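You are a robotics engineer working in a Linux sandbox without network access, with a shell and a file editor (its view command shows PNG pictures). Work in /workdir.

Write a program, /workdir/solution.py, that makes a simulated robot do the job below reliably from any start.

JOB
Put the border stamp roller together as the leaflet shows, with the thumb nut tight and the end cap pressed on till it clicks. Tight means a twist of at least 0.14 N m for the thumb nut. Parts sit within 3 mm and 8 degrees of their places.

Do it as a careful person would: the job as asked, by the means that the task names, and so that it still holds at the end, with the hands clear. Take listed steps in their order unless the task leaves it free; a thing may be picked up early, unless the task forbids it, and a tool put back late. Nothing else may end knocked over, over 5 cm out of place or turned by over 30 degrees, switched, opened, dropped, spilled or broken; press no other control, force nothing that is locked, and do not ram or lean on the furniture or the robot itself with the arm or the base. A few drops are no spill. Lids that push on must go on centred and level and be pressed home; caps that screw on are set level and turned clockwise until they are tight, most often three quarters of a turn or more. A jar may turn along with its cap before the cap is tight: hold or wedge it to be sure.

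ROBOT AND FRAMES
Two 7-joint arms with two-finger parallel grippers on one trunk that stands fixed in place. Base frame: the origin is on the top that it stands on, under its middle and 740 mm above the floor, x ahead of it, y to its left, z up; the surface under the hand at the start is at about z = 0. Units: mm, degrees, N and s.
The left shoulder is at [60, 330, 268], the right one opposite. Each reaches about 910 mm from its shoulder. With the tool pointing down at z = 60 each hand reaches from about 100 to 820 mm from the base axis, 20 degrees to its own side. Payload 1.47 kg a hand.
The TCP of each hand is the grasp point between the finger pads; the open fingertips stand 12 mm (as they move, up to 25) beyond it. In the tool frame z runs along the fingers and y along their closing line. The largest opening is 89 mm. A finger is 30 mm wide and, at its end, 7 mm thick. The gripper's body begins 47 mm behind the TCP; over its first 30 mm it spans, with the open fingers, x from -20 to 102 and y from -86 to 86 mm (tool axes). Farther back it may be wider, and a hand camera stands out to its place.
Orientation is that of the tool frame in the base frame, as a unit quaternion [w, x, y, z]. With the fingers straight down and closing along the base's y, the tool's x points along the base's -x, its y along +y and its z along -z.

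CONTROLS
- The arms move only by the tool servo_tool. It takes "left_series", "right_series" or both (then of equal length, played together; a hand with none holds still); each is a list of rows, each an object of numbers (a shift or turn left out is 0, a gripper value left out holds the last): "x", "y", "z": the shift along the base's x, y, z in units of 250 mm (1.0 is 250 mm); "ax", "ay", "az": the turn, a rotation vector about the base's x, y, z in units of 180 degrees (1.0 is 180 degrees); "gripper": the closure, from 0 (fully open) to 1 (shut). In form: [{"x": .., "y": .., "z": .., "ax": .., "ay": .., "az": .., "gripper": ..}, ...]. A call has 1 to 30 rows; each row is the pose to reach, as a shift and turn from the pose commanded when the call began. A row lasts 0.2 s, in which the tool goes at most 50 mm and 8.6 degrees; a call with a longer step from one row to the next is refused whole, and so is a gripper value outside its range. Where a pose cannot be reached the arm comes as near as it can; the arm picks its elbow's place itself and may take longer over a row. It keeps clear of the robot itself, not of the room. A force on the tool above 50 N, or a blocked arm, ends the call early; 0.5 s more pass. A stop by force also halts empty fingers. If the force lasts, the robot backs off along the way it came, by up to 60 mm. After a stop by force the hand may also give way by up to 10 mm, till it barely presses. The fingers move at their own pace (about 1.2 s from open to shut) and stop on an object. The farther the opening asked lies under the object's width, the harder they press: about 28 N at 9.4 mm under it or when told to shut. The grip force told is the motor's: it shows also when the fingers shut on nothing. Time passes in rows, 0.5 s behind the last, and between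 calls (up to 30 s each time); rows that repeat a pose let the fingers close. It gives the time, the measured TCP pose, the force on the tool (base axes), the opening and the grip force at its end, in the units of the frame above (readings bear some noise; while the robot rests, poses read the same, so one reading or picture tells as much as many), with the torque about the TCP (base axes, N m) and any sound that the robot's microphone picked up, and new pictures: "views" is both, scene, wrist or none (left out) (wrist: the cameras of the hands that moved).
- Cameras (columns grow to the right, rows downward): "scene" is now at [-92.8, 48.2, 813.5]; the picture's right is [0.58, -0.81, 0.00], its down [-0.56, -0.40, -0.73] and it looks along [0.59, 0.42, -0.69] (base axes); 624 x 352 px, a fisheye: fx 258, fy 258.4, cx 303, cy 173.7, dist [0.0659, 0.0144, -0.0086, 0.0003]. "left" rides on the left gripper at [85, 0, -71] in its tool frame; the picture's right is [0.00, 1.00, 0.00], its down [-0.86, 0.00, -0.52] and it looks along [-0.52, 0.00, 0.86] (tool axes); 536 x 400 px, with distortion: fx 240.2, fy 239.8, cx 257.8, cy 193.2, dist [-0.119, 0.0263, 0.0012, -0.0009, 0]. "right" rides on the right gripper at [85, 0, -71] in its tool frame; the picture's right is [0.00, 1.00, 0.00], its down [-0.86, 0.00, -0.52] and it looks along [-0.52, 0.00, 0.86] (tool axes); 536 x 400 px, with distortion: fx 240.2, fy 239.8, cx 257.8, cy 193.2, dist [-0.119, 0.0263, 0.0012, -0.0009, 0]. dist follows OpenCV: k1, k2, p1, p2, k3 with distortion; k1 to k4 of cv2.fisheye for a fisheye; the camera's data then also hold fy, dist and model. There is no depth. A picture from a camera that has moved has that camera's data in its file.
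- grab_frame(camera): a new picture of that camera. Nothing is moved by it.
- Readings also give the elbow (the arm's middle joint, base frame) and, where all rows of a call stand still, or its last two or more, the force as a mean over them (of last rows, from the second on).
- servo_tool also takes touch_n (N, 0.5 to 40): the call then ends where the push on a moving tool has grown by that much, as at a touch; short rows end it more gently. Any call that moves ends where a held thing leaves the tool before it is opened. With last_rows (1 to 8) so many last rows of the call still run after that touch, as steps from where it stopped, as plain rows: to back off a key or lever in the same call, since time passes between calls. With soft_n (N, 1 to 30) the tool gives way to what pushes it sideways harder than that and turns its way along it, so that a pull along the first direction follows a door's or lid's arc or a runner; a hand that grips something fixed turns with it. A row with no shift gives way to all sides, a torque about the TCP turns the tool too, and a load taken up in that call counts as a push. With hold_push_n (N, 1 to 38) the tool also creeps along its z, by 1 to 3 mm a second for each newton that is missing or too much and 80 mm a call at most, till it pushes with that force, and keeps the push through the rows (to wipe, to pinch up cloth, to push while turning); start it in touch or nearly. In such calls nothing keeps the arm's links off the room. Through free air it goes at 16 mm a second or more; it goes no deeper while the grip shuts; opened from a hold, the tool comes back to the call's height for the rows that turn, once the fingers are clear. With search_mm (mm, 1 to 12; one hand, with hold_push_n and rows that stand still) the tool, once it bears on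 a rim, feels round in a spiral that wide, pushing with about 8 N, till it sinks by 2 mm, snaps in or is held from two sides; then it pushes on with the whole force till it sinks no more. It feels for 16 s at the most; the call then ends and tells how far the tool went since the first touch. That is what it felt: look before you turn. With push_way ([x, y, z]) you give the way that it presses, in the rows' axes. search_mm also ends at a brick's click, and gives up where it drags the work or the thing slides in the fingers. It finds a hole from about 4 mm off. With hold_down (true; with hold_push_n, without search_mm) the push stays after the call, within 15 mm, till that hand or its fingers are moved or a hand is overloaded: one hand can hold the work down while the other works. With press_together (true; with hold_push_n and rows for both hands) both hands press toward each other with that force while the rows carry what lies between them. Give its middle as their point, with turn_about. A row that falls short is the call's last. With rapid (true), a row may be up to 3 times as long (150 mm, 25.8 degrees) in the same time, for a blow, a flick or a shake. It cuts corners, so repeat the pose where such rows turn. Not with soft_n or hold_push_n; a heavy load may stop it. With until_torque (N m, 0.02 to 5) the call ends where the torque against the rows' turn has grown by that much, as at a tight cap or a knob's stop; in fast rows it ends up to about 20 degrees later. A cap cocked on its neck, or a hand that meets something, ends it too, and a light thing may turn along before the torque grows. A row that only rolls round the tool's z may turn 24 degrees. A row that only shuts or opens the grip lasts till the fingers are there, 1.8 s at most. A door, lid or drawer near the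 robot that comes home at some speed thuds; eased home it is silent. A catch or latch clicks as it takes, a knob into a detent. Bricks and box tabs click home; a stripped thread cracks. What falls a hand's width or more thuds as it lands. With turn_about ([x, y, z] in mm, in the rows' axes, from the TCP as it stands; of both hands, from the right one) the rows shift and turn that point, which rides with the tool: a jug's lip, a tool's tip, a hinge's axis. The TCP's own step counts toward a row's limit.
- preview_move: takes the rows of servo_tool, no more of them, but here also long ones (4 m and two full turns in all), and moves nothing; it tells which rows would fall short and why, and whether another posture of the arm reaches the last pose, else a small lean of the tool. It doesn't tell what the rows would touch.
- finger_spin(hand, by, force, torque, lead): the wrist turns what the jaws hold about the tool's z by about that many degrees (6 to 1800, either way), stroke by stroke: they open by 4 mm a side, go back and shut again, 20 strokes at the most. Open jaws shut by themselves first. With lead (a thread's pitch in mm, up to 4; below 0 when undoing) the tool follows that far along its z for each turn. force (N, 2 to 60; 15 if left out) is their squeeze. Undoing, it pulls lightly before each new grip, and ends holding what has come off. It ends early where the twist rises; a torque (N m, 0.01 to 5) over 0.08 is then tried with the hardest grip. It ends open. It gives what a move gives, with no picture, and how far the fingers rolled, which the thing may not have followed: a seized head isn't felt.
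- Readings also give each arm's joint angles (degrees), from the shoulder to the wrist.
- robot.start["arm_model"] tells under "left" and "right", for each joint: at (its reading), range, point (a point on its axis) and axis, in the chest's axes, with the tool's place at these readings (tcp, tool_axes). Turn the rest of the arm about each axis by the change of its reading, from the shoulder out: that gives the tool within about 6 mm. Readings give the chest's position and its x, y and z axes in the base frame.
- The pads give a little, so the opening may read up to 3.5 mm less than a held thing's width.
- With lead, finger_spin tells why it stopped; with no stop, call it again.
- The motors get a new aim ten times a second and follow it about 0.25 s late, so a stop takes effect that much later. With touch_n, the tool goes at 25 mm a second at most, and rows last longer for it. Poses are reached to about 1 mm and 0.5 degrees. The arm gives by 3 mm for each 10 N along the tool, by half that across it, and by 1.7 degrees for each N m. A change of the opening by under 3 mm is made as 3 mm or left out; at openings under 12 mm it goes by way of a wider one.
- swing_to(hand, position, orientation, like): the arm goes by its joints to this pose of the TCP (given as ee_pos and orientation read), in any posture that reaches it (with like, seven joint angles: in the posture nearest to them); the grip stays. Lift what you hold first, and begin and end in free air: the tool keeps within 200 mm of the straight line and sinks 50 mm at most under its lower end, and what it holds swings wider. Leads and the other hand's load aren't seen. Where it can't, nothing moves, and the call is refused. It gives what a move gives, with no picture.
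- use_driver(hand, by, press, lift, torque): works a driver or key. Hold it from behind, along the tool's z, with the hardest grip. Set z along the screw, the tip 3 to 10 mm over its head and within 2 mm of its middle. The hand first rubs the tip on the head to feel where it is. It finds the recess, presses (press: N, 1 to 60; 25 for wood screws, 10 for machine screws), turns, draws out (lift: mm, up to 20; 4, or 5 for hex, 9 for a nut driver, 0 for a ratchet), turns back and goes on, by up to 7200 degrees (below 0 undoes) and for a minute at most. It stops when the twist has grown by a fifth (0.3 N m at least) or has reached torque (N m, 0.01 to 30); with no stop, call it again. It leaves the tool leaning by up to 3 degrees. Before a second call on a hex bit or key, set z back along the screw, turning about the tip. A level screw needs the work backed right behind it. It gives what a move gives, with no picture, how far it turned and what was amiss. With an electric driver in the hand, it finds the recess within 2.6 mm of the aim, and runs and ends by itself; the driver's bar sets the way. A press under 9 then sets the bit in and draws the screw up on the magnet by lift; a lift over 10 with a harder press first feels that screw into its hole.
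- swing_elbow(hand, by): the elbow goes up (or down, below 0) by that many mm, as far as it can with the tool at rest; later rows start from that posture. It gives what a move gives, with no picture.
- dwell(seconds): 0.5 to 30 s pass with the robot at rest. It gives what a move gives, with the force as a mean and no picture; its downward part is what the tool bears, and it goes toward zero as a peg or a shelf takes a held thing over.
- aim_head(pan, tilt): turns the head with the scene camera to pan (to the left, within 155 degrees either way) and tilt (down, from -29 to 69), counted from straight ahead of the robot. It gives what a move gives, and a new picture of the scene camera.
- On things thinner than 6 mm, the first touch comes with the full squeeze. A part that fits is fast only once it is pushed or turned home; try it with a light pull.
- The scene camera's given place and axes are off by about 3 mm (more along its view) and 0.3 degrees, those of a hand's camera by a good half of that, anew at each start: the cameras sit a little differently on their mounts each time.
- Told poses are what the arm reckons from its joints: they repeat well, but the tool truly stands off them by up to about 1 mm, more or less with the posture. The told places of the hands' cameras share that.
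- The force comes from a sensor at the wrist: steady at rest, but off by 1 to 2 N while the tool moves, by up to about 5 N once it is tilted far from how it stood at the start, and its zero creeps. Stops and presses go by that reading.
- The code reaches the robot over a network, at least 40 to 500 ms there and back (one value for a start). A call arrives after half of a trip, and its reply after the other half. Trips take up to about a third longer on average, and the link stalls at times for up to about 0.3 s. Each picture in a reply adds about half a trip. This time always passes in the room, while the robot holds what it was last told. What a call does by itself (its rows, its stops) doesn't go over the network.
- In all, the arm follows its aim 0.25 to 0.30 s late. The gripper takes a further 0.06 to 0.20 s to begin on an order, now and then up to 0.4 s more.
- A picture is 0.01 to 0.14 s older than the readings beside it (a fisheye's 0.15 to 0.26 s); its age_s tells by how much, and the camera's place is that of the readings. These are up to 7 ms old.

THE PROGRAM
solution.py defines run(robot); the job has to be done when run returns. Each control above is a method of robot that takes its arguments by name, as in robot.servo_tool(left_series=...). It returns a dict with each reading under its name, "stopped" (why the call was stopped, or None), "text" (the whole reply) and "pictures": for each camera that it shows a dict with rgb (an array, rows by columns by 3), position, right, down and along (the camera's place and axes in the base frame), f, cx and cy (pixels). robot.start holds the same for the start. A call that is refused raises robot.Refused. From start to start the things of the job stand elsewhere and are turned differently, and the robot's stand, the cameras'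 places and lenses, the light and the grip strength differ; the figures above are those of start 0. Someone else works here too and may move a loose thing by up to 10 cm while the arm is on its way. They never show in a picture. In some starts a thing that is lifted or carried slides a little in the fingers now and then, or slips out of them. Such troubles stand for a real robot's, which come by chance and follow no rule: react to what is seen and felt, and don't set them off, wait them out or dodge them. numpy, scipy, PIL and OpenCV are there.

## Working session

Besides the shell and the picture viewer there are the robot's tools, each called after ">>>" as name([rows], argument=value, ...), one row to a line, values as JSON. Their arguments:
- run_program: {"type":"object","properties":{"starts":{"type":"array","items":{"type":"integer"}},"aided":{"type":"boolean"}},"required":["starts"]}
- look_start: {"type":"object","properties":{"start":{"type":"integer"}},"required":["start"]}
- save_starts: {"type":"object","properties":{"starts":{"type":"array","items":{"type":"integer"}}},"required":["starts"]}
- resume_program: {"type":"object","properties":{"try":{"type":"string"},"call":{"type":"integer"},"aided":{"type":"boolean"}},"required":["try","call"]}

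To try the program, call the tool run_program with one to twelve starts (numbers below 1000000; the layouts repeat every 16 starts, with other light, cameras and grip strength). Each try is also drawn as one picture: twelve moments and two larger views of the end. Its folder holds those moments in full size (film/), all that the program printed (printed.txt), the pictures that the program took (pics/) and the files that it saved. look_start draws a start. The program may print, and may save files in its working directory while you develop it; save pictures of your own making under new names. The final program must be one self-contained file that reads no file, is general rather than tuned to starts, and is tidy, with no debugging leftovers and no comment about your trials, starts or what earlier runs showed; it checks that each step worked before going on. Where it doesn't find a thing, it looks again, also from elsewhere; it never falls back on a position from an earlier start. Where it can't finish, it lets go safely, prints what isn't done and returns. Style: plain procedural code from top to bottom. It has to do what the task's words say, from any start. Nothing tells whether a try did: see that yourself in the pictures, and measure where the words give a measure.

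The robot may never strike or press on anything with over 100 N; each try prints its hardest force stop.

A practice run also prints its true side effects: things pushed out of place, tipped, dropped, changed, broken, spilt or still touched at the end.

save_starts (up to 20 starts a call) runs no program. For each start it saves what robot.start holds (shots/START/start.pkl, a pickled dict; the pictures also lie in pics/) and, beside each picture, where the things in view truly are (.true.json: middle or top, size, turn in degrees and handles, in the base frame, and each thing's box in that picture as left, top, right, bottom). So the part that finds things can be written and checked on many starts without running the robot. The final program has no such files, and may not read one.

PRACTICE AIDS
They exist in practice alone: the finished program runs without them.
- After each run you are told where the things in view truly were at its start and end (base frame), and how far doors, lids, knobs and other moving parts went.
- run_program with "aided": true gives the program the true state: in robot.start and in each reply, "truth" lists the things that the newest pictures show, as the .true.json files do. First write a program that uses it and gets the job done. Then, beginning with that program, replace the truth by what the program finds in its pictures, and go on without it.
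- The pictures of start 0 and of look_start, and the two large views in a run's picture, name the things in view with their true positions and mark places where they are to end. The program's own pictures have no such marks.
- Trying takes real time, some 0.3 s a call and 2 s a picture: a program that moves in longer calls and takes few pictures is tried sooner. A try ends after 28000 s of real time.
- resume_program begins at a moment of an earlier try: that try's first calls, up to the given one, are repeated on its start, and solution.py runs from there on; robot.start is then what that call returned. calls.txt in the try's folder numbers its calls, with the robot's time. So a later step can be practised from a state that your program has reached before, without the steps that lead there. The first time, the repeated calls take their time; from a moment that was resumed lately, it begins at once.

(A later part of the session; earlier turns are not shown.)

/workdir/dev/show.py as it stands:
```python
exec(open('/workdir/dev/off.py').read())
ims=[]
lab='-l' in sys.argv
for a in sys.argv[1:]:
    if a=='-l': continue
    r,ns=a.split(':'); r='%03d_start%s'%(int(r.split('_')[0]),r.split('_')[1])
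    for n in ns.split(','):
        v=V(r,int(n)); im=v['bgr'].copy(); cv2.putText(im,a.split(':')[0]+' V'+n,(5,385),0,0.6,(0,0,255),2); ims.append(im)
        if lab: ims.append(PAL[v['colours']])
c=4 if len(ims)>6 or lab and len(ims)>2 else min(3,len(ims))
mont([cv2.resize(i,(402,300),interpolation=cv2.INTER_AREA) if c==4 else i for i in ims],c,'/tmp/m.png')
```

```bash
cd /workdir; ls runs | tail -5; awk '/MOUNT \(thumb nut/{f=1} f{print; n++} n>62{exit}' runs/017_start13/log.txt | grep -v "plan_grip\|fit_part" | cut -c1-175
```

```text
016_start44
017_start1
017_start13
017_start3
017_start6
 215.1 #241 === MOUNT (thumb nut 0.00 77.00 69.00)
 228.8 #259 touch-glide [261.3 245.8 39.3] False  ([260.9 245.4 39.4] 74.20 12.08) F[-0.1 0.1 0.2] Tz-0.01 w39.6 J[5, -28, 35, 177, 8, 31, -76]
 230.0 #260 close_on (thumb nut 28.00 ([262.7 250.8 18.5] R<x2.1 t0@0>) arr 12.00)  -> None ([260.9 245.7 39.4] 74.20 12.08) F[-0.1 0.2 0.2] Tz0.00 w27.9 J[5, -28, 35, 177, 8,
 230.0 #261   free_spot (arr 12.00)  -> ([355.0 355.0 29.5] 104.20)   
 235.2 #264   touch-glide [355.0 355.0 29.0] False under 0.2 ([355.5 355.4 29.6] -255.78 12.12) F[-0.1 0.4 0.3] Tz0.00 w27.5 J[-22, -4, 22, 161, -22, 28, -56]
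 237.8 #266 put_down ()  -> None ([354.5 355.4 89.5] -255.81 12.08) F[0.0 0.2 0.2] Tz0.00 w41.6 J[-19, -19, 22, 160, -7, 40, -68]  
 248.0 #278 touch-glide [353.8 360.4 29.8] False  ([353.3 361.5 29.8] -245.76 -0.06) F[0.0 0.3 0.0] Tz0.00 w39.6 J[-17, -7, 11, 164, 4, 22, -75]
 249.4 #279 close_on (thumb nut 28.00 ([353.8 360.4 8.5] R<x4.6 t0@0>) arr 0.00)  -> None ([353.2 361.6 29.8] -245.76 -0.06) F[0.1 0.3 0.4] Tz0.00 w27.3 J[-17, -7, 11, 164, 4,
 253.2 #282 fit_frame (V66 ([317.4 519.1 0.0] R<x143.5 t0@0>))  -> (([317.4 519.3 0.0] R<x143.5 t0@0>) 0.46)  T[247, 572, 40] y-37 t0ax[318.1 518.4] 
 253.2 #282 slide_in_hand (V66)  -> (0.22 0.45)   
 258.4 #289 fit_frame (V67 ([317.4 519.3 0.0] R<x143.5 t0@0>))  -> (([317.4 519.4 0.0] R<x147.2 t0@0>) 0.19)  T[247, 572, 40] y-37 t0ax[318.1 518.4] 
 260.1 #290 touch-glide [315.9 520.6 98.8] True under 80.9 ([316.4 521.0 110.7] -216.62 -0.11) F[-0.4 0.1 0.8] Tz0.00 w27.3 J[-36, -18, -1, 157, 0, 41, -73]
 266.2 #291 feel_for_axle (1.80)  -> None   
 267.6 #292 touch-glide [316.9 520.2 98.8] True under 75.1 ([317.9 520.3 104.9] -216.62 -0.11) F[-0.4 0.0 0.6] Tz-0.02 w27.3 J[-36, -17, -1, 157, 0, 40, -73]
 275.2 #294   turn -291.93 False ([317.3 520.2 103.3] 61.18 -0.20) F[-1.1 -0.1 0.3] Tz0.02 w27.3 J[-22, -17, -15, 157, -7, 40, -150]
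 283.8 #296   turn -300.11 False ([316.6 519.8 103.2] 61.44 -0.14) F[-1.2 0.6 0.0] Tz0.00 w27.3 J[-23, -17, -14, 157, -6, 40, -150]
 292.6 #298   turn -300.14 False ([316.8 519.5 102.2] 61.02 0.06) F[-0.5 0.5 -0.1] Tz0.00 w27.3 J[-23, -17, -14, 157, -7, 40, -150]
 301.4 #300   turn -299.67 False ([316.7 519.7 101.1] 61.59 0.04) F[0.1 0.0 0.2] Tz0.01 w27.3 J[-22, -17, -15, 157, -7, 39, -150]
 310.1 #302   turn -299.93 False ([316.7 519.7 100.7] 61.49 -0.06) F[-0.4 0.1 0.2] Tz0.02 w27.3 J[-24, -17, -14, 157, -6, 40, -150]
 318.7 #304   turn -300.16 False ([316.8 519.5 99.5] 61.34 0.16) F[0.0 0.2 0.2] Tz0.03 w27.3 J[-23, -17, -14, 158, -6, 39, -150]
 327.1 #306   turn -268.06 False ([316.9 519.9 98.6] -266.68 0.08) F[0.3 0.2 0.2] Tz0.02 w27.3 J[-26, -16, -11, 157, -5, 39, -119]
 334.9 #309   press (17 [0.0 0.0 0.0])  -> [-4.4 -3.5 -8.9] ([316.6 519.8 98.9] 3.56 0.58) F[-0.6 2.5 17.0] Tz-0.01 w27.3 J[-66, -19, 32, 158, 16, 39, 135]  
 334.9 #310   ! servo_tool ['stopped in row 17 (left hand): the torque grew by the amount asked; the commanded pose is now the measured one'] [-52, -17, 17, 158, 8, 38, 48]
 338.8 #310     turn -180.00 True ([316.3 519.1 98.4] -90.16 -0.41) F[-0.6 -0.6 1.5] Tz-0.02 w27.3 J[-52, -17, 17, 158, 8, 38, 48]
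 341.6 #312   press (17 [-4.4 -3.5 -8.9])  -> [-9.0 -7.2 -17.6] ([316.1 518.9 98.3] -90.01 -0.89) F[0.9 1.0 16.1] Tz0.00 w27.3 J[-52, -18, 17, 159, 8, 38, 48]  
 342.7 #313     turn -3.00 False ([316.2 518.9 98.1] -92.76 -1.15) F[-0.7 1.6 15.7] Tz0.15 w27.3 J[-51, -18, 16, 159, 8, 37, 45]
 343.7 #314     turn -3.00 False ([316.2 518.9 98.0] -95.52 -1.01) F[-0.5 1.6 15.9] Tz0.18 w27.3 J[-51, -18, 16, 159, 8, 37, 43]
 344.7 #315     turn -3.00 False ([316.1 518.5 97.8] -98.60 -1.11) F[-0.4 -0.1 14.9] Tz0.20 w26.8 J[-50, -18, 15, 159, 7, 37, 40]
 346.1 #316   press (20 [-9.0 -7.2 -17.6])  -> [-10.5 -8.3 -20.0] ([316.0 518.4 97.8] -98.77 -1.44) F[0.0 1.5 19.7] Tz0.13 w26.8 J[-50, -18, 15, 159, 7, 37, 40]  
 347.1 #317     turn -3.00 False ([316.0 518.4 97.6] -101.62 -1.30) F[-0.1 1.4 19.2] Tz0.24 w27.3 J[-50, -18, 15, 159, 7, 37, 37]
 348.1 #318     turn -3.00 False ([315.9 518.5 97.5] -104.71 -1.09) F[1.1 1.8 17.0] Tz0.25 w27.3 J[-49, -18, 14, 159, 7, 37, 34]
 349.0 #319     turn -3.00 False ([315.8 518.0 97.4] -107.51 -1.18) F[2.7 -1.8 17.6] Tz0.24 w27.3 J[-49, -18, 13, 159, 7, 37, 31]
 350.2 #320 tighten_nut (98.60)  -> 0.23 ([321.2 522.8 106.8] -107.82 -0.33) F[0.5 0.4 -3.2] Tz0.00 w27.3 J[-49, -17, 13, 156, 6, 40, 31]  
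 357.5 #326   fit_frame (V68 ([317.4 519.3 0.0] R<x143.5 t0@0>))  -> (([320.5 520.9 0.0] R<x152.1 t0@0>) 0.28)  T[263, 588, 40] y-49 t0ax[321.4 520.8] 
 358.7 #329   fit_frame (V69 ([330.7 524.0 0.0] R<x136.0 t0@0>))  -> (([320.3 520.7 0.0] R<x131.4 t0@0>) 0.54)  T[263, 588, 40] y-49 t0ax[321.4 520.8] 
 360.1 #332   fit_frame (V70 ([320.3 520.7 0.0] R<x131.4 t0@0>))  -> (([320.6 521.0 0.0] R<x131.4 t0@0>) 0.49)  T[263, 588, 40] y-49 t0ax[321.4 520.8] 
 360.1 #332 is_mounted ((thumb nut 0.00 77.00 69.00))  -> True  T[322, 521, 77] y27 t0 
 360.1 #332 === MOUNT (ink roller 41.50 40.00 6.00)
 372.7 #344 touch-glide [215.5 181.3 60.3] False  ([216.2 180.8 60.6] 31.72 -12.03) F[0.1 0.2 0.0] Tz0.00 w40.5 J[32, -29, 5, 175, 21, 41, -129]
 374.1 #345 close_on (ink roller 28.00 ([211.1 178.6 31.0] R<x-3.1 t0@0>) arr -12.00)  -> None ([216.3 181.0 60.5] 31.72 -12.03) F[-0.1 0.3 0.3] Tz0.01 w27.3 J[32, -29, 5, 175
 374.1 #346   free_spot (arr -12.00)  -> ([340.0 370.0 60.5] 76.72)   
 379.9 #349   touch-glide [340.0 370.0 60.0] False under -0.0 ([340.0 369.9 60.5] 76.84 -11.78) F[-0.2 0.4 0.1] Tz0.01 w27.3 J[-2, -13, -12, 162, 13, 37, -128]
 382.5 #351 put_down ()  -> None ([340.2 370.3 120.3] 76.91 -11.87) F[-0.3 0.2 0.1] Tz0.00 w42.5 J[-6, -24, -9, 158, 9, 50, -124]  
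 393.9 #364 touch-glide [338.2 364.5 57.8] False  ([338.2 364.1 57.7] 86.92 -0.24) F[-0.2 0.4 0.1] Tz0.00 w40.0 J[-8, -16, 1, 167, 1, 30, -101]
 395.3 #365 close_on (ink roller 28.00 ([338.2 364.5 31.0] R<x-0.7 t0@0>) arr 0.00)  -> None ([338.4 364.2 57.5] 86.92 -0.24) F[-0.1 0.3 0.4] Tz0.00 w27.5 J[-8, -16, 1, 167, 1
 398.7 #368 fit_frame (V77 ([320.6 521.0 0.0] R<x131.4 t0@0>))  -> (([320.7 520.9 0.0] R<x131.4 t0@0>) 0.50)  T[263, 588, 40] y-49 t0ax[321.4 520.8] 
 398.7 #368 slide_in_hand (V77)  -> (0.03 0.87)   
 403.0 #375 fit_frame (V78 ([320.7 520.9 0.0] R<x131.4 t0@0>))  -> (([320.6 520.9 0.0] R<x131.4 t0@0>) 0.41)  T[263, 588, 40] y-49 t0ax[321.4 520.8] 
 404.6 #376 touch-glide [293.6 552.3 64.0] True under 78.7 ([293.9 552.1 136.2] -228.67 0.21) F[-0.2 0.2 1.0] Tz0.00 w27.5 J[-33, -21, -11, 154, -6, 47, -88]
 410.0 #377 feel_for_axle (1.80)  -> None   
 411.0 #378 touch-glide [293.9 551.5 64.0] True under 77.5 ([293.8 551.5 135.0] -228.77 0.10) F[-0.2 0.4 -0.1] Tz0.00 w27.5 J[-33, -21, -11, 154, -6, 47, -88]
 416.4 #379 feel_for_axle (1.80)  -> None   
 420.6 #380 touch-glide [294.7 551.7 64.0] False under 6.1 ([294.3 552.1 63.6] -228.67 0.26) F[-0.1 0.4 0.5] Tz0.01 w27.5 J[-31, -9, -13, 158, -4, 31, -89]
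 425.0 #386   fit_frame (V79 ([320.7 520.9 0.0] R<x131.4 t0@0>))  -> (([319.3 521.4 0.0] R<x130.3 t0@0>) 0.33)  T[263, 589, 40] y-50 t0ax[320.2 520.8] 
 426.2 #389   fit_frame (V80 ([306.3 525.0 0.0] R<x128.0 t0@0>))  -> (([319.3 521.1 0.0] R<x130.3 t0@0>) 0.46)  T[263, 589, 40] y-50 t0ax[320.2 520.8] 
```

```bash
cd /workdir/dev && python3 show.py 17_1:26,32 17_13:37,66,79,80
```

```text
(no output)
```

View /tmp/m.png

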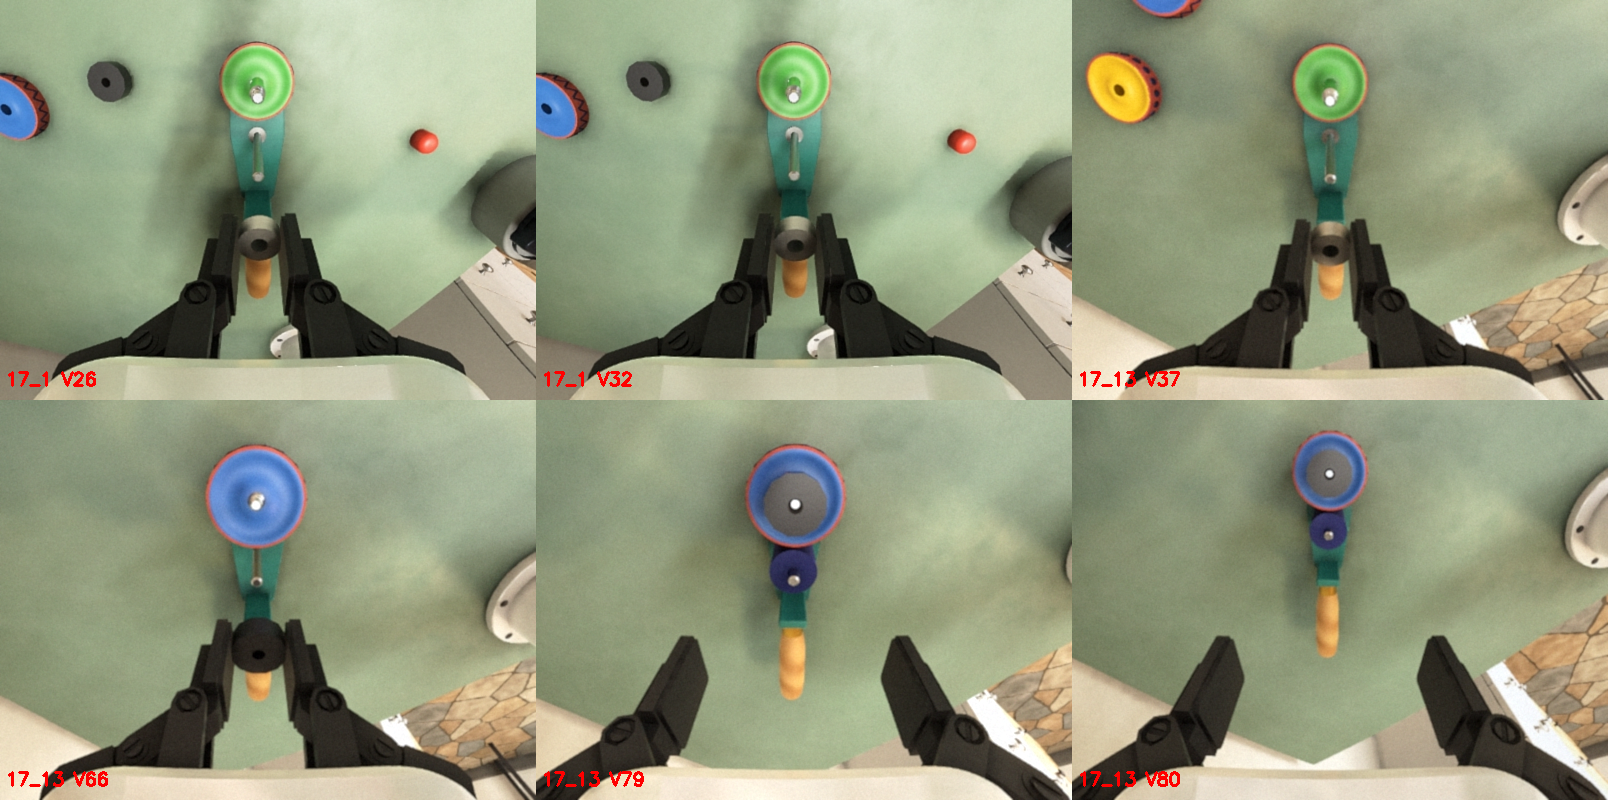

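```bash
cd /workdir && wc -l src/*.py && cat src/a_base.py src/b_see.py
```

```text
  159 src/a_base.py
  310 src/b_see.py
  142 src/c_map.py
  181 src/d_move.py
  167 src/e_find.py
  223 src/f_grasp.py
  240 src/g_job.py
 1422 total
"""Put the border stamp roller together with the left arm and its hand camera.

Lengths are in mm, angles in degrees and places in the base frame. The hand's pose is a
position, a heading (the way its camera faces, seen from above) and a lean (how far the
fingers point toward that heading). A thing's pose is a pair (origin, axes). A step that
goes wrong raises RuntimeError and is then tried again from a fresh look.
"""
import itertools

import cv2
import numpy as np
from scipy import ndimage
from scipy.optimize import least_squares
from scipy.spatial.transform import Rotation

# The robot.
UP = np.array([0.0, 0.0, 1.0])
SHOULDER = np.array([60.0, 330.0, 268.0])
RIGHT_SHOULDER = np.array([60.0, -330.0, 268.0])
RIGHT_REST = np.array([250.0, -520.0, 340.0])
COLUMNS = [((60, 330), 66, 235), ((60, -330), 95, 215), ((0, 0), 80, 190)]  # place, radius, berth
FULL_OPENING = 89.0
LOOK_HEIGHT = 122.0
LEAN_RANGE = (-60.0, 34.0)

# Colours: the hues and least saturation of each, and how tall things of that colour stand.
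(TABLE, GREEN, YELLOW, WOOD, BOARD, RED, NAVY, BLUE, SHEET, TEAL,
 WHITE, DARK, OTHER, UNSEEN) = range(14)
HUES = [(TABLE, 203, 268, 0.0), (GREEN, 210, 252, 0.40), (YELLOW, 264, 290, 0.27),
        (WOOD, 290, 308, 0.25), (BOARD, 308, 336, 0.15), (RED, 336, 361, 0.30),
        (NAVY, 70, 113, 0.22), (BLUE, 113, 150, 0.20), (SHEET, 150, 172, 0.10),
        (TEAL, 172, 203, 0.16)]
TALL = np.array([0, 25, 36, 36, 11, 28, 72, 25, 11, 6, 20, 20, 20, 255], np.uint8)

# The parts. A profile lists (radius, height above the middle) of what has the part's colour;
# a band is the stretch of the axis that the fingers can hold; a gap is left under their tips.
WHEEL = dict(radius=26.0, height=14.0, profile=[(23.8, 7)], band=(-7, 7), gap=2.0, sided=False)
PARTS = {
    'green wheel': dict(WHEEL, colours=[GREEN]),
    'yellow wheel': dict(WHEEL, colours=[YELLOW]),
    'blue wheel': dict(WHEEL, colours=[BLUE]),
    'spacer': dict(colours=[WHITE], radius=11.0, height=10.0, band=(-5, 5), gap=2.0,
                   sided=False, profile=[(11, -5), (11, 5)]),
    'thumb nut': dict(colours=[DARK, WHITE], radius=14.0, height=17.0, band=(-3.5, 8.5), gap=5.0,
                      sided=True, profile=[(14, -3.5), (14, 8.5)]),
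    'ink roller': dict(colours=[NAVY], radius=14.0, height=62.0, band=(-31, 31), gap=33.0,
                       sided=False, profile=[(14, -31), (14, 31)]),
    'end cap': dict(colours=[RED], radius=9.0, height=18.0, band=(-9, 5), gap=2.0, sided=True,
                    profile=[(9, -9), (9, 3.6), (7.9, 6.3), (4.9, 8.3), (1, 9)]),
}

# The frame: its origin is under the outer axle and its x axis runs toward the handle.
INNER_AXLE = 41.5
BRACKET = 97.0
HANDLE_END = 199.0
AXLE_TIP = 81.0
PLATE_TOP = 4.0
PLATE_SIDE = ([(-20 * np.cos(a), 20 * np.sin(a)) for a in np.linspace(0, np.pi / 2, 10)]
              + [(INNER_AXLE, 22.0), (92.0, 15.6)])

# The leaflet's steps: the part, its axle, and the heights of the part's underside when it is
# safely on that axle and when it is home.
STEPS = [('green wheel', 0.0, 58.0, 6.0), ('spacer', 0.0, 58.0, 20.0),
         ('yellow wheel', 0.0, 58.0, 30.0), ('spacer', 0.0, 58.0, 44.0),
         ('blue wheel', 0.0, 60.0, 54.0), ('thumb nut', 0.0, 77.0, 69.0),
         ('ink roller', INNER_AXLE, 40.0, 6.0), ('end cap', INNER_AXLE, 73.0, 69.0)]
THREAD_PITCH = 1.0
THREAD_TURN = 6 * 360.0
TIGHT = 0.14

# The map of the table: its corner, the size of a cell and the number of cells.
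MAP_CORNER = np.array([-200.0, -700.0])
CELL = 2.0
MAP_SHAPE = (500, 950)

job = {}


# ---------------------------------------------------------------- geometry

def wrap(angle):
    return (angle + 180.0) % 360.0 - 180.0


def unit(heading):
    angle = np.radians(heading)
    return np.stack([np.cos(angle), np.sin(angle), 0.0 * angle], -1)


def bearing(vector):
    return np.degrees(np.arctan2(vector[..., 1], vector[..., 0]))


def apart(a, b):
    """Distance as seen from above."""
    return np.linalg.norm(np.asarray(a)[..., :2] - np.asarray(b)[..., :2], axis=-1)


def at_height(point, height):
    return np.array([point[0], point[1], height], float)


def excess(value):
    return np.maximum(value, 0.0)


def turn(vector):
    return Rotation.from_rotvec(vector, degrees=True).as_matrix()


def tool_axes(heading, lean):
    ahead, sine, cosine = unit(heading), np.sin(np.radians(lean)), np.cos(np.radians(lean))
    return np.column_stack([-cosine * ahead - sine * UP, unit(heading + 90),
                            sine * ahead - cosine * UP])


def to_base(pose, points):
    return np.asarray(points) @ pose[1].T + pose[0]


def to_own(pose, points):
    return (np.asarray(points) - pose[0]) @ pose[1]


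def grid(*values):
    return np.stack(np.meshgrid(*values, indexing='ij'), -1).reshape(-1, len(values)).astype(float)


def rings(profile, count=48):
    circle = unit(np.arange(count) * 360.0 / count)
    return np.concatenate([radius * circle + height * UP for radius, height in profile])


def half_height(part, upness):
    """How far a part reaches below its middle; upness is the vertical share of its axis."""
    return abs(upness) * part['height'] / 2 + part['radius'] * np.sqrt(excess(1 - upness ** 2))


def fingertip(opening):
    """How far the fingertips stand beyond the TCP; they swing on 55 mm links."""
    return np.sqrt(55.0 ** 2 - (opening / 2 - 9.0) ** 2) - 30.0


def finger_points(opening):
    inner, tip, across = opening / 2, fingertip(opening), np.linspace(-15, 15, 7)
    return np.concatenate([grid(across, inner + np.array([0, 4, 7.5]), [tip]),
                           grid(across, inner + np.array([0, 11, 15]), tip - np.array([9, 25, 42])),
                           grid([-13, 13], [inner + 15, inner + 28], [tip - 54]),
                           grid([-7, 7], [20, 56 + 0.68 * inner], [tip - 75])])


def hand_points(opening):
    """Points on the fingers, palm, camera and wrist, in the tool frame."""
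    finger = finger_points(opening)
    return np.concatenate([finger, finger * [1, -1, 1],
                           grid([-20, 5, 30], np.linspace(-52, 52, 7), [-47, -75]),
                           grid([-58, -35], [-18, 0, 18], [-80, -125]),
                           grid([75, 92], [-16, 0, 16], [-65]), grid([105], [-16, 0, 16], [-88]),
                           grid([-42, 42], [-45, 0, 45], [-160, -210, -260])])


# ---------------------------------------------------------------- pictures

def project(view, points):
    local = to_own(view['pose'], points)
    x, y = np.moveaxis(local[..., :2] / np.maximum(local[..., 2:], 1.0), -1, 0).clip(-4, 4)
    k1, k2, p1, p2, k3 = view['dist']
    r2 = x * x + y * y
    scale = 1 + r2 * (k1 + r2 * (k2 + r2 * k3))
    scale = np.where(r2 < 4, scale, 1.0)
    bent = np.stack([x * scale + 2 * p1 * x * y + p2 * (r2 + 2 * x * x),
                     y * scale + 2 * p2 * x * y + p1 * (r2 + 2 * y * y)], -1)
    return bent * view['focal'] + view['middle']


def ray(view, pixel):
    """The line of sight through a pixel, one unit deep along the camera's axis."""
    bent = ((pixel - view['middle']) / view['focal']).reshape(1, 1, 2)
    x, y = cv2.undistortPoints(bent, np.eye(3), view['dist'])[0, 0]
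    return view['pose'][1] @ [x, y, 1.0]


def point_seen(view, pixel, height):
    origin, sight = view['pose'][0], ray(view, pixel)
    return origin + sight * (height - origin[2]) / min(sight[2], -0.05)


def sample(image, pixels):
    """An image's values at these pixels; beyond it, those of its border."""
    pixels = np.rint(pixels).astype(int)
    return image[pixels[..., 1].clip(0, image.shape[0] - 1), pixels[..., 0].clip(0, image.shape[1] - 1)]


def fill_hull(image, pixels, value):
    cv2.fillConvexPoly(image, cv2.convexHull(np.rint(pixels).astype(np.int32)), int(value))


def surroundings(layer):
    return cv2.medianBlur(np.uint8(np.clip(50 * layer + 128.5, 0, 255)), 61) / 50 - 2.56


def sort_colours(rgb):
    """Each pixel's colour, judged against the green table top, and the pale spots."""
    logs = np.log(cv2.GaussianBlur(rgb, (0, 0), 0.8) + 12)
    red, blue, light = logs[..., 0] - logs[..., 1], logs[..., 2] - logs[..., 1], logs.mean(2)
    greenish = ((red + blue < -0.15) & (abs(red + 0.08) < 0.2) & (abs(blue + 0.22) < 0.2)
                & (light > 4.2))
    greenish[300:] = False
    if greenish.sum() > 5000:
        job['table tones'].append([np.median(layer[greenish]) for layer in (red, blue, light)])
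    tones = np.array(job['table tones'] or [(-0.08, -0.19, 5.0)])
    red = red - np.median(tones[:, 0]) - 0.11
    blue = blue - np.median(tones[:, 1]) - 0.14
    light = light - tones[-1, 2]
    hue, saturation = np.degrees(np.arctan2(blue, red)) % 360, np.hypot(red, blue)
    colours = np.full(hue.shape, OTHER, np.uint8)
    for colour, low, high, least in HUES:
        colours[(hue >= low) & (hue < high) & (saturation > least)] = colour
    grey = (abs(red + blue) < 0.11) & (abs(red - blue - 0.04) < 0.25)
    colours[grey] = np.where(light[grey] > 0.05, WHITE, DARK)
    relief, warmth = light - surroundings(light), red - blue
    pale = (relief > 0.12) & (abs(red + blue + 0.05) < 0.3) & (abs(warmth - 0.2) < 0.45)
    glare = (cv2.blur(1.0 * (colours == BOARD), (61, 61)) > 0.25) & (warmth > 0.35 * surroundings(warmth))
    colours[(relief < -0.5) & np.isin(colours, [TABLE, OTHER])] = DARK
    colours[glare & (warmth > 0.08) & (abs(relief) < 0.3) & (colours >= WHITE)] = BOARD
    return colours, pale


def corrected(view, mount):
    """The view with the camera shifted and turned on its mount."""
    origin, axes = view['told pose']
    return dict(view, pose=(origin + axes @ mount[:3], axes @ turn(mount[3:6])))


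def make_view(picture, opening):
    rgb = picture['rgb'].astype(np.float32)
    axes = Rotation.from_matrix(np.column_stack([picture[k] for k in ('right', 'down', 'along')]))
    colours, pale = sort_colours(rgb)
    view = corrected({'told pose': (np.array(picture['position'], float), axes.as_matrix()),
                      'focal': np.array([picture['f'], picture['fy']]),
                      'middle': np.array([picture['cx'], picture['cy']]),
                      'dist': np.array(picture['dist'], float),
                      'tones': 3 * rgb - 2 * rgb.mean(2, keepdims=True),
                      'colours': colours}, job['mount'])
    for side in (1, -1):
        finger = to_base(tool_pose(), finger_points(opening) * [1.15, side, 1])
        fill_hull(colours, project(view, finger), UNSEEN)
    colours[0] = colours[int(picture['cy']) + 150:] = colours[:, 0] = colours[:, -1] = UNSEEN
    view['masks'] = {name: np.isin(colours, part['colours']) for name, part in PARTS.items()}
    view['masks'].update(frame=colours == TEAL, spacer=pale & (colours != UNSEEN))
    return view


def take_view():
    picture = job['robot'].grab_frame(camera='left')['pictures']['left']
    return make_view(picture, job['reading']['left_opening'])


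def blobs(view, name):
    """Patches that may be this thing, as (score, pixel, place)."""
    if name == 'frame':
        area, height = 3600.0, 8.0
    else:
        radius, height = PARTS[name]['radius'], PARTS[name]['height'] / 2
        area = np.pi * radius * max(radius, height)
    colours, mask = view['colours'], view['masks'][name].astype(np.uint8)
    typical = np.isin(colours, [DARK, YELLOW, WOOD]) if name == 'thumb nut' else mask
    mask = cv2.morphologyEx(mask, cv2.MORPH_OPEN, np.ones((3, 3), np.uint8))
    found = []
    for contour in cv2.findContours(mask, cv2.RETR_LIST, cv2.CHAIN_APPROX_NONE)[0]:
        hull = cv2.convexHull(contour)
        moments = cv2.moments(hull)
        if moments['m00'] < 40 or cv2.contourArea(contour, True) > 0:
            continue
        pixel = np.array([moments['m10'], moments['m01']]) / moments['m00']
        place = point_seen(view, pixel, height)
        sight = to_own(view['pose'], place)
        size = moments['m00'] * sight[2] ** 3 / np.linalg.norm(sight) / view['focal'].prod() / area
        if not 0.3 < size < 4 or apart(place, view['pose'][0]) > 1.3 * view['pose'][0][2]:
            continue
        spokes = contour[:, 0] - pixel
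        outward = spokes / (np.linalg.norm(spokes, axis=1, keepdims=True) + 1e-6)
        around = sample(colours, pixel + spokes + outward * np.array([4, 8, 12])[:, None, None])
        around = around[around != UNSEEN]
        ground = (np.isin(around, [TABLE, BOARD, SHEET] + [RED] * ('wheel' in name)).sum()
                  + 0.5 * np.isin(around, [TEAL, GREEN, YELLOW, BLUE, NAVY, OTHER]).sum()
                  - 0.5 * np.sum(around == WHITE)) / (len(around) + 1)
        within = sample(typical, pixel + spokes * np.array([0.55, 0.75])[:, None, None])
        score = (ground * within.mean() ** 0.5 * cv2.contourArea(contour) / moments['m00']
                 * min(1.0, size / 0.7, 1.6 / size))
        if name == 'spacer' and sample(typical, pixel):
            score *= 0.75
        if score > 0.15:
            found.append((score, pixel, place))
    return found


# ---------------------------------------------------------------- fitting outlines

def outline(view, pose, corners, count):
    """Evenly spaced points on the outline of a convex body, and its normals in the picture."""
    pixels = project(view, to_base(pose, corners))
    order = cv2.convexHull(pixels.astype(np.float32), returnPoints=False)[:, 0]
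    order = np.append(order, order[0])
    sides = np.diff(pixels[order], axis=0)
    lengths = np.linalg.norm(sides, axis=1) + 1e-9
    run = np.append(0, np.cumsum(lengths))
    stations = (np.arange(count) + 0.5) * run[-1] / count
    points = np.column_stack([np.interp(stations, run, column) for column in corners[order].T])
    side = np.searchsorted(run, stations) - 1
    return points, sides[side, ::-1] * [1, -1] / lengths[side, None]


def find_edges(view, name, pixels, normals, reach):
    """Seek a thing's edge along each normal: offsets, weights and visibility."""
    offsets = np.arange(-reach - 3, reach + 3.1, 0.25)
    lines = (pixels[:, None] + normals[:, None] * offsets[:, None]).astype(np.float32)
    tones = cv2.remap(view['tones'], lines, None, cv2.INTER_CUBIC)
    slope = np.linalg.norm(ndimage.gaussian_filter1d(tones, 2.5, axis=1, order=1), axis=2)
    slope *= slope == ndimage.maximum_filter1d(slope, 3, axis=1)
    colours, inside = sample(view['colours'], lines), sample(view['masks'][name], lines)
    outside = colours == TABLE if name == 'frame' else ~inside & (colours != UNSEEN)
    before, after = (ndimage.uniform_filter1d(1.0 * side, 9, axis=1) for side in (inside, outside))
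    gate, slope = before[:, 4:-20] * after[:, 20:-4], slope[:, 12:-12]
    rows, best = np.arange(len(pixels)), np.argmax(gate ** 2 * np.sqrt(slope), axis=1)
    weights = (gate[rows, best] > 0.3) * np.minimum(slope[rows, best] / 8, 1.0)
    middle = len(offsets) // 2
    visible = (colours[:, middle - 8:middle + 9] != UNSEEN).all(1)
    return offsets[12:-12][best], weights * visible, visible


def part_shape(name, axes, middle=(0, 0, 0)):
    """A shape is a name and corners. Of a spacer, only the half that faces the light stands out."""
    corners = rings(PARTS[name]['profile'])
    return name, (corners[corners @ axes[2] > -1] if name == 'spacer' else corners) + middle


def plate_shape():
    corners = [(x, y * side, z) for x, y in PLATE_SIDE for side in (1, -1) for z in (0, PLATE_TOP)]
    return 'frame', np.array(corners)


def match_edges(views, shapes, pose, reach):
    matches = []
    for view, (name, corners) in itertools.product(views, shapes):
        points, normals = outline(view, pose, corners, 120 if name == 'frame' else 60)
        pixels = project(view, to_base(pose, points))
        offsets, weights, visible = find_edges(view, name, pixels, normals, reach)
        matches.append(dict(view=view, points=points, normals=normals, weights=weights,
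                            visible=visible, offsets=offsets,
                            edges=pixels + normals * offsets[:, None]))
    return matches


def agreement(views, shapes, pose):
    """The share of the outlines that lies on matching edges in the pictures."""
    matches = match_edges(views, shapes, pose, 3)
    close = sum(np.sum((m['weights'] > 0.1) / (1 + (m['offsets'] / 1.2) ** 4)) for m in matches)
    return close / sum(max(m['visible'].sum(), 0.5 * len(m['visible'])) for m in matches)


def nudged(pose, change):
    return pose[0] + change[:3], turn(change[3:]) @ pose[1]


def edge_errors(matches, pose):
    return np.concatenate([np.sum((m['edges'] - project(m['view'], to_base(pose, m['points'])))
                                  * m['normals'], axis=1) for m in matches])


def fit(views, shapes, pose, freedoms, reaches=(8, 6, 4, 3, 2)):
    """Pull the shapes onto the edges. Each row of freedoms is a shift and a turn they may make."""
    for reach in reaches:
        matches = match_edges(views, shapes, pose, reach)
        weights = np.concatenate([m['weights'] for m in matches])
        errors = edge_errors(matches, pose)
        slopes = np.column_stack([10 * (errors - edge_errors(matches, nudged(pose, 0.1 * freedom)))
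                                  for freedom in freedoms])
        change = np.zeros(len(freedoms))
        for scale in np.geomspace(reach, reach / 5, 6):
            weighted = slopes.T * weights / (1 + ((errors - slopes @ change) / scale) ** 2)
            change = np.linalg.solve(weighted @ slopes + 0.02 * np.eye(len(change)),
                                     weighted @ errors)
        pose = nudged(pose, change @ freedoms)
    return pose


def crossing(views, pixels):
    """The point nearest to the lines of sight through these pixels."""
    sights = [ray(view, pixel) for view, pixel in zip(views, pixels)]
    across = [np.eye(3) - np.outer(sight, sight) / (sight @ sight) for sight in sights]
    return np.linalg.lstsq(sum(across), sum(a @ view['pose'][0] for a, view in zip(across, views)),
                           rcond=None)[0]


def collar_down(views, pose):
    """The nut's pose, turned end for end if its brass collar shows on the other side."""
    flipped = (to_base(pose, [0, 0, 5]), pose[1] @ turn([180, 0, 0]))
    collar = rings([(7, -6), (6, -8.5)], 24)
    brass = [np.mean([np.isin(sample(view['colours'], project(view, to_base(option, collar))),
                              [YELLOW, WOOD]) for view in views]) + 0.08 * option[1][2, 2]
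             for option in (pose, flipped)]
    return pose if brass[0] >= brass[1] else flipped


def fit_part(views, name, middle):
    """How the part stands or lies about this point, and how well that agrees with the views.

    Standing and lying level are likelier than leaning, and so is resting on the table.
    """
    part, free, options = PARTS[name], np.eye(6), []
    guesses = [np.eye(3)] + [turn([180, 0, 0])] * part['sided']
    for axes in guesses + [turn(90 * unit(heading)) for heading in range(0, 360, 45)]:
        shapes = [part_shape(name, axes)]
        pose = fit(views, shapes, (middle - axes @ shapes[0][1].mean(0), axes), free[:3], (8, 5))
        level = fit(views, shapes, pose, free[[0, 1, 2, 5]])
        for pose, doubt in ((level, 0.0), (fit(views, shapes, level, free), 0.15)):
            if 'wheel' not in name or pose[1][:, 2] @ (views[1]['pose'][0] - pose[0]) > 0:
                quality = agreement(views, shapes, pose)
                sunk = excess(half_height(part, pose[1][2, 2]) - pose[0][2] - 3)
                options.append((quality - doubt - 0.03 * sunk + 0.03 * axes[2, 2], quality, pose))
    _, quality, pose = max(options, key=lambda option: option[0])
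    if name == 'thumb nut':
        pose = collar_down(views, pose)
    for floor in (0.0, 10.0):
        resting = at_height(pose[0], floor + half_height(part, pose[1][2, 2]))
        if abs(resting[2] - pose[0][2]) < 3.5:
            pose = fit(views, [part_shape(name, pose[1])], (resting, pose[1]), free[:2], (3, 2))
    return pose, quality


def frame_at(place, heading):
    return at_height(place, 0.0), turn(heading * UP)


def home(step):
    """Where the middle of a step's part belongs, in the frame's own axes."""
    name, axle, _, underside = step
    return np.array([axle, 0.0, underside + PARTS[name]['height'] / 2])


def fit_frame(view, pose):
    """The frame's pose from its plate and its topmost wheel, and how well it agrees."""
    wheels = [part_shape(step[0], pose[1], home(step)) for step in job['mounted'] if 'wheel' in step[0]]
    shapes = [plate_shape()] + wheels[-1:]
    pose = fit([view], shapes, pose, np.eye(6)[[0, 1, 5]], (12, 8, 5, 3, 2))
    return pose, agreement([view], shapes, pose)


def search_frame(view, place):
    """The rough pose of the frame whose plate shows about this place, from its colours."""
    marks = [(grid(range(-10, 91, 20), [-12, 12], [PLATE_TOP]), [TEAL], 1.0),
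             (grid([-12, 0, 12], [-12, 12], [PLATE_TOP]), [GREEN, YELLOW, BLUE, RED], 1.0),
             (grid(range(120, 191, 14), [0], [36]), [WOOD, YELLOW], 1.5),
             (grid([40, 65, 90], [-29, 29], [0]), [TABLE], 0.5),
             (np.array([(-36, 0, 0), (HANDLE_END + 12, 0, 36)]), [TABLE], 1.0),
             (np.array([(BRACKET, 0, 46)]), [TEAL], 2.0)]
    shifts = grid(np.arange(-85, -9, 4), np.arange(-20, 21, 4), [0])
    best = (-1.0, None)
    for heading in range(0, 360, 4):
        axes = turn(heading * UP)
        origins = at_height(place, 0) + shifts @ axes.T
        score = 0.0
        for points, colours, weight in marks:
            seen = sample(view['colours'], project(view, origins[:, None] + points @ axes.T))
            score = score + weight * (np.isin(seen, colours) + 0.4 * (seen == UNSEEN)).sum(1)
        if score.max() > best[0]:
            best = (score.max(), (origins[score > score.max() - 0.1].mean(0), axes))
    return best[1]
```

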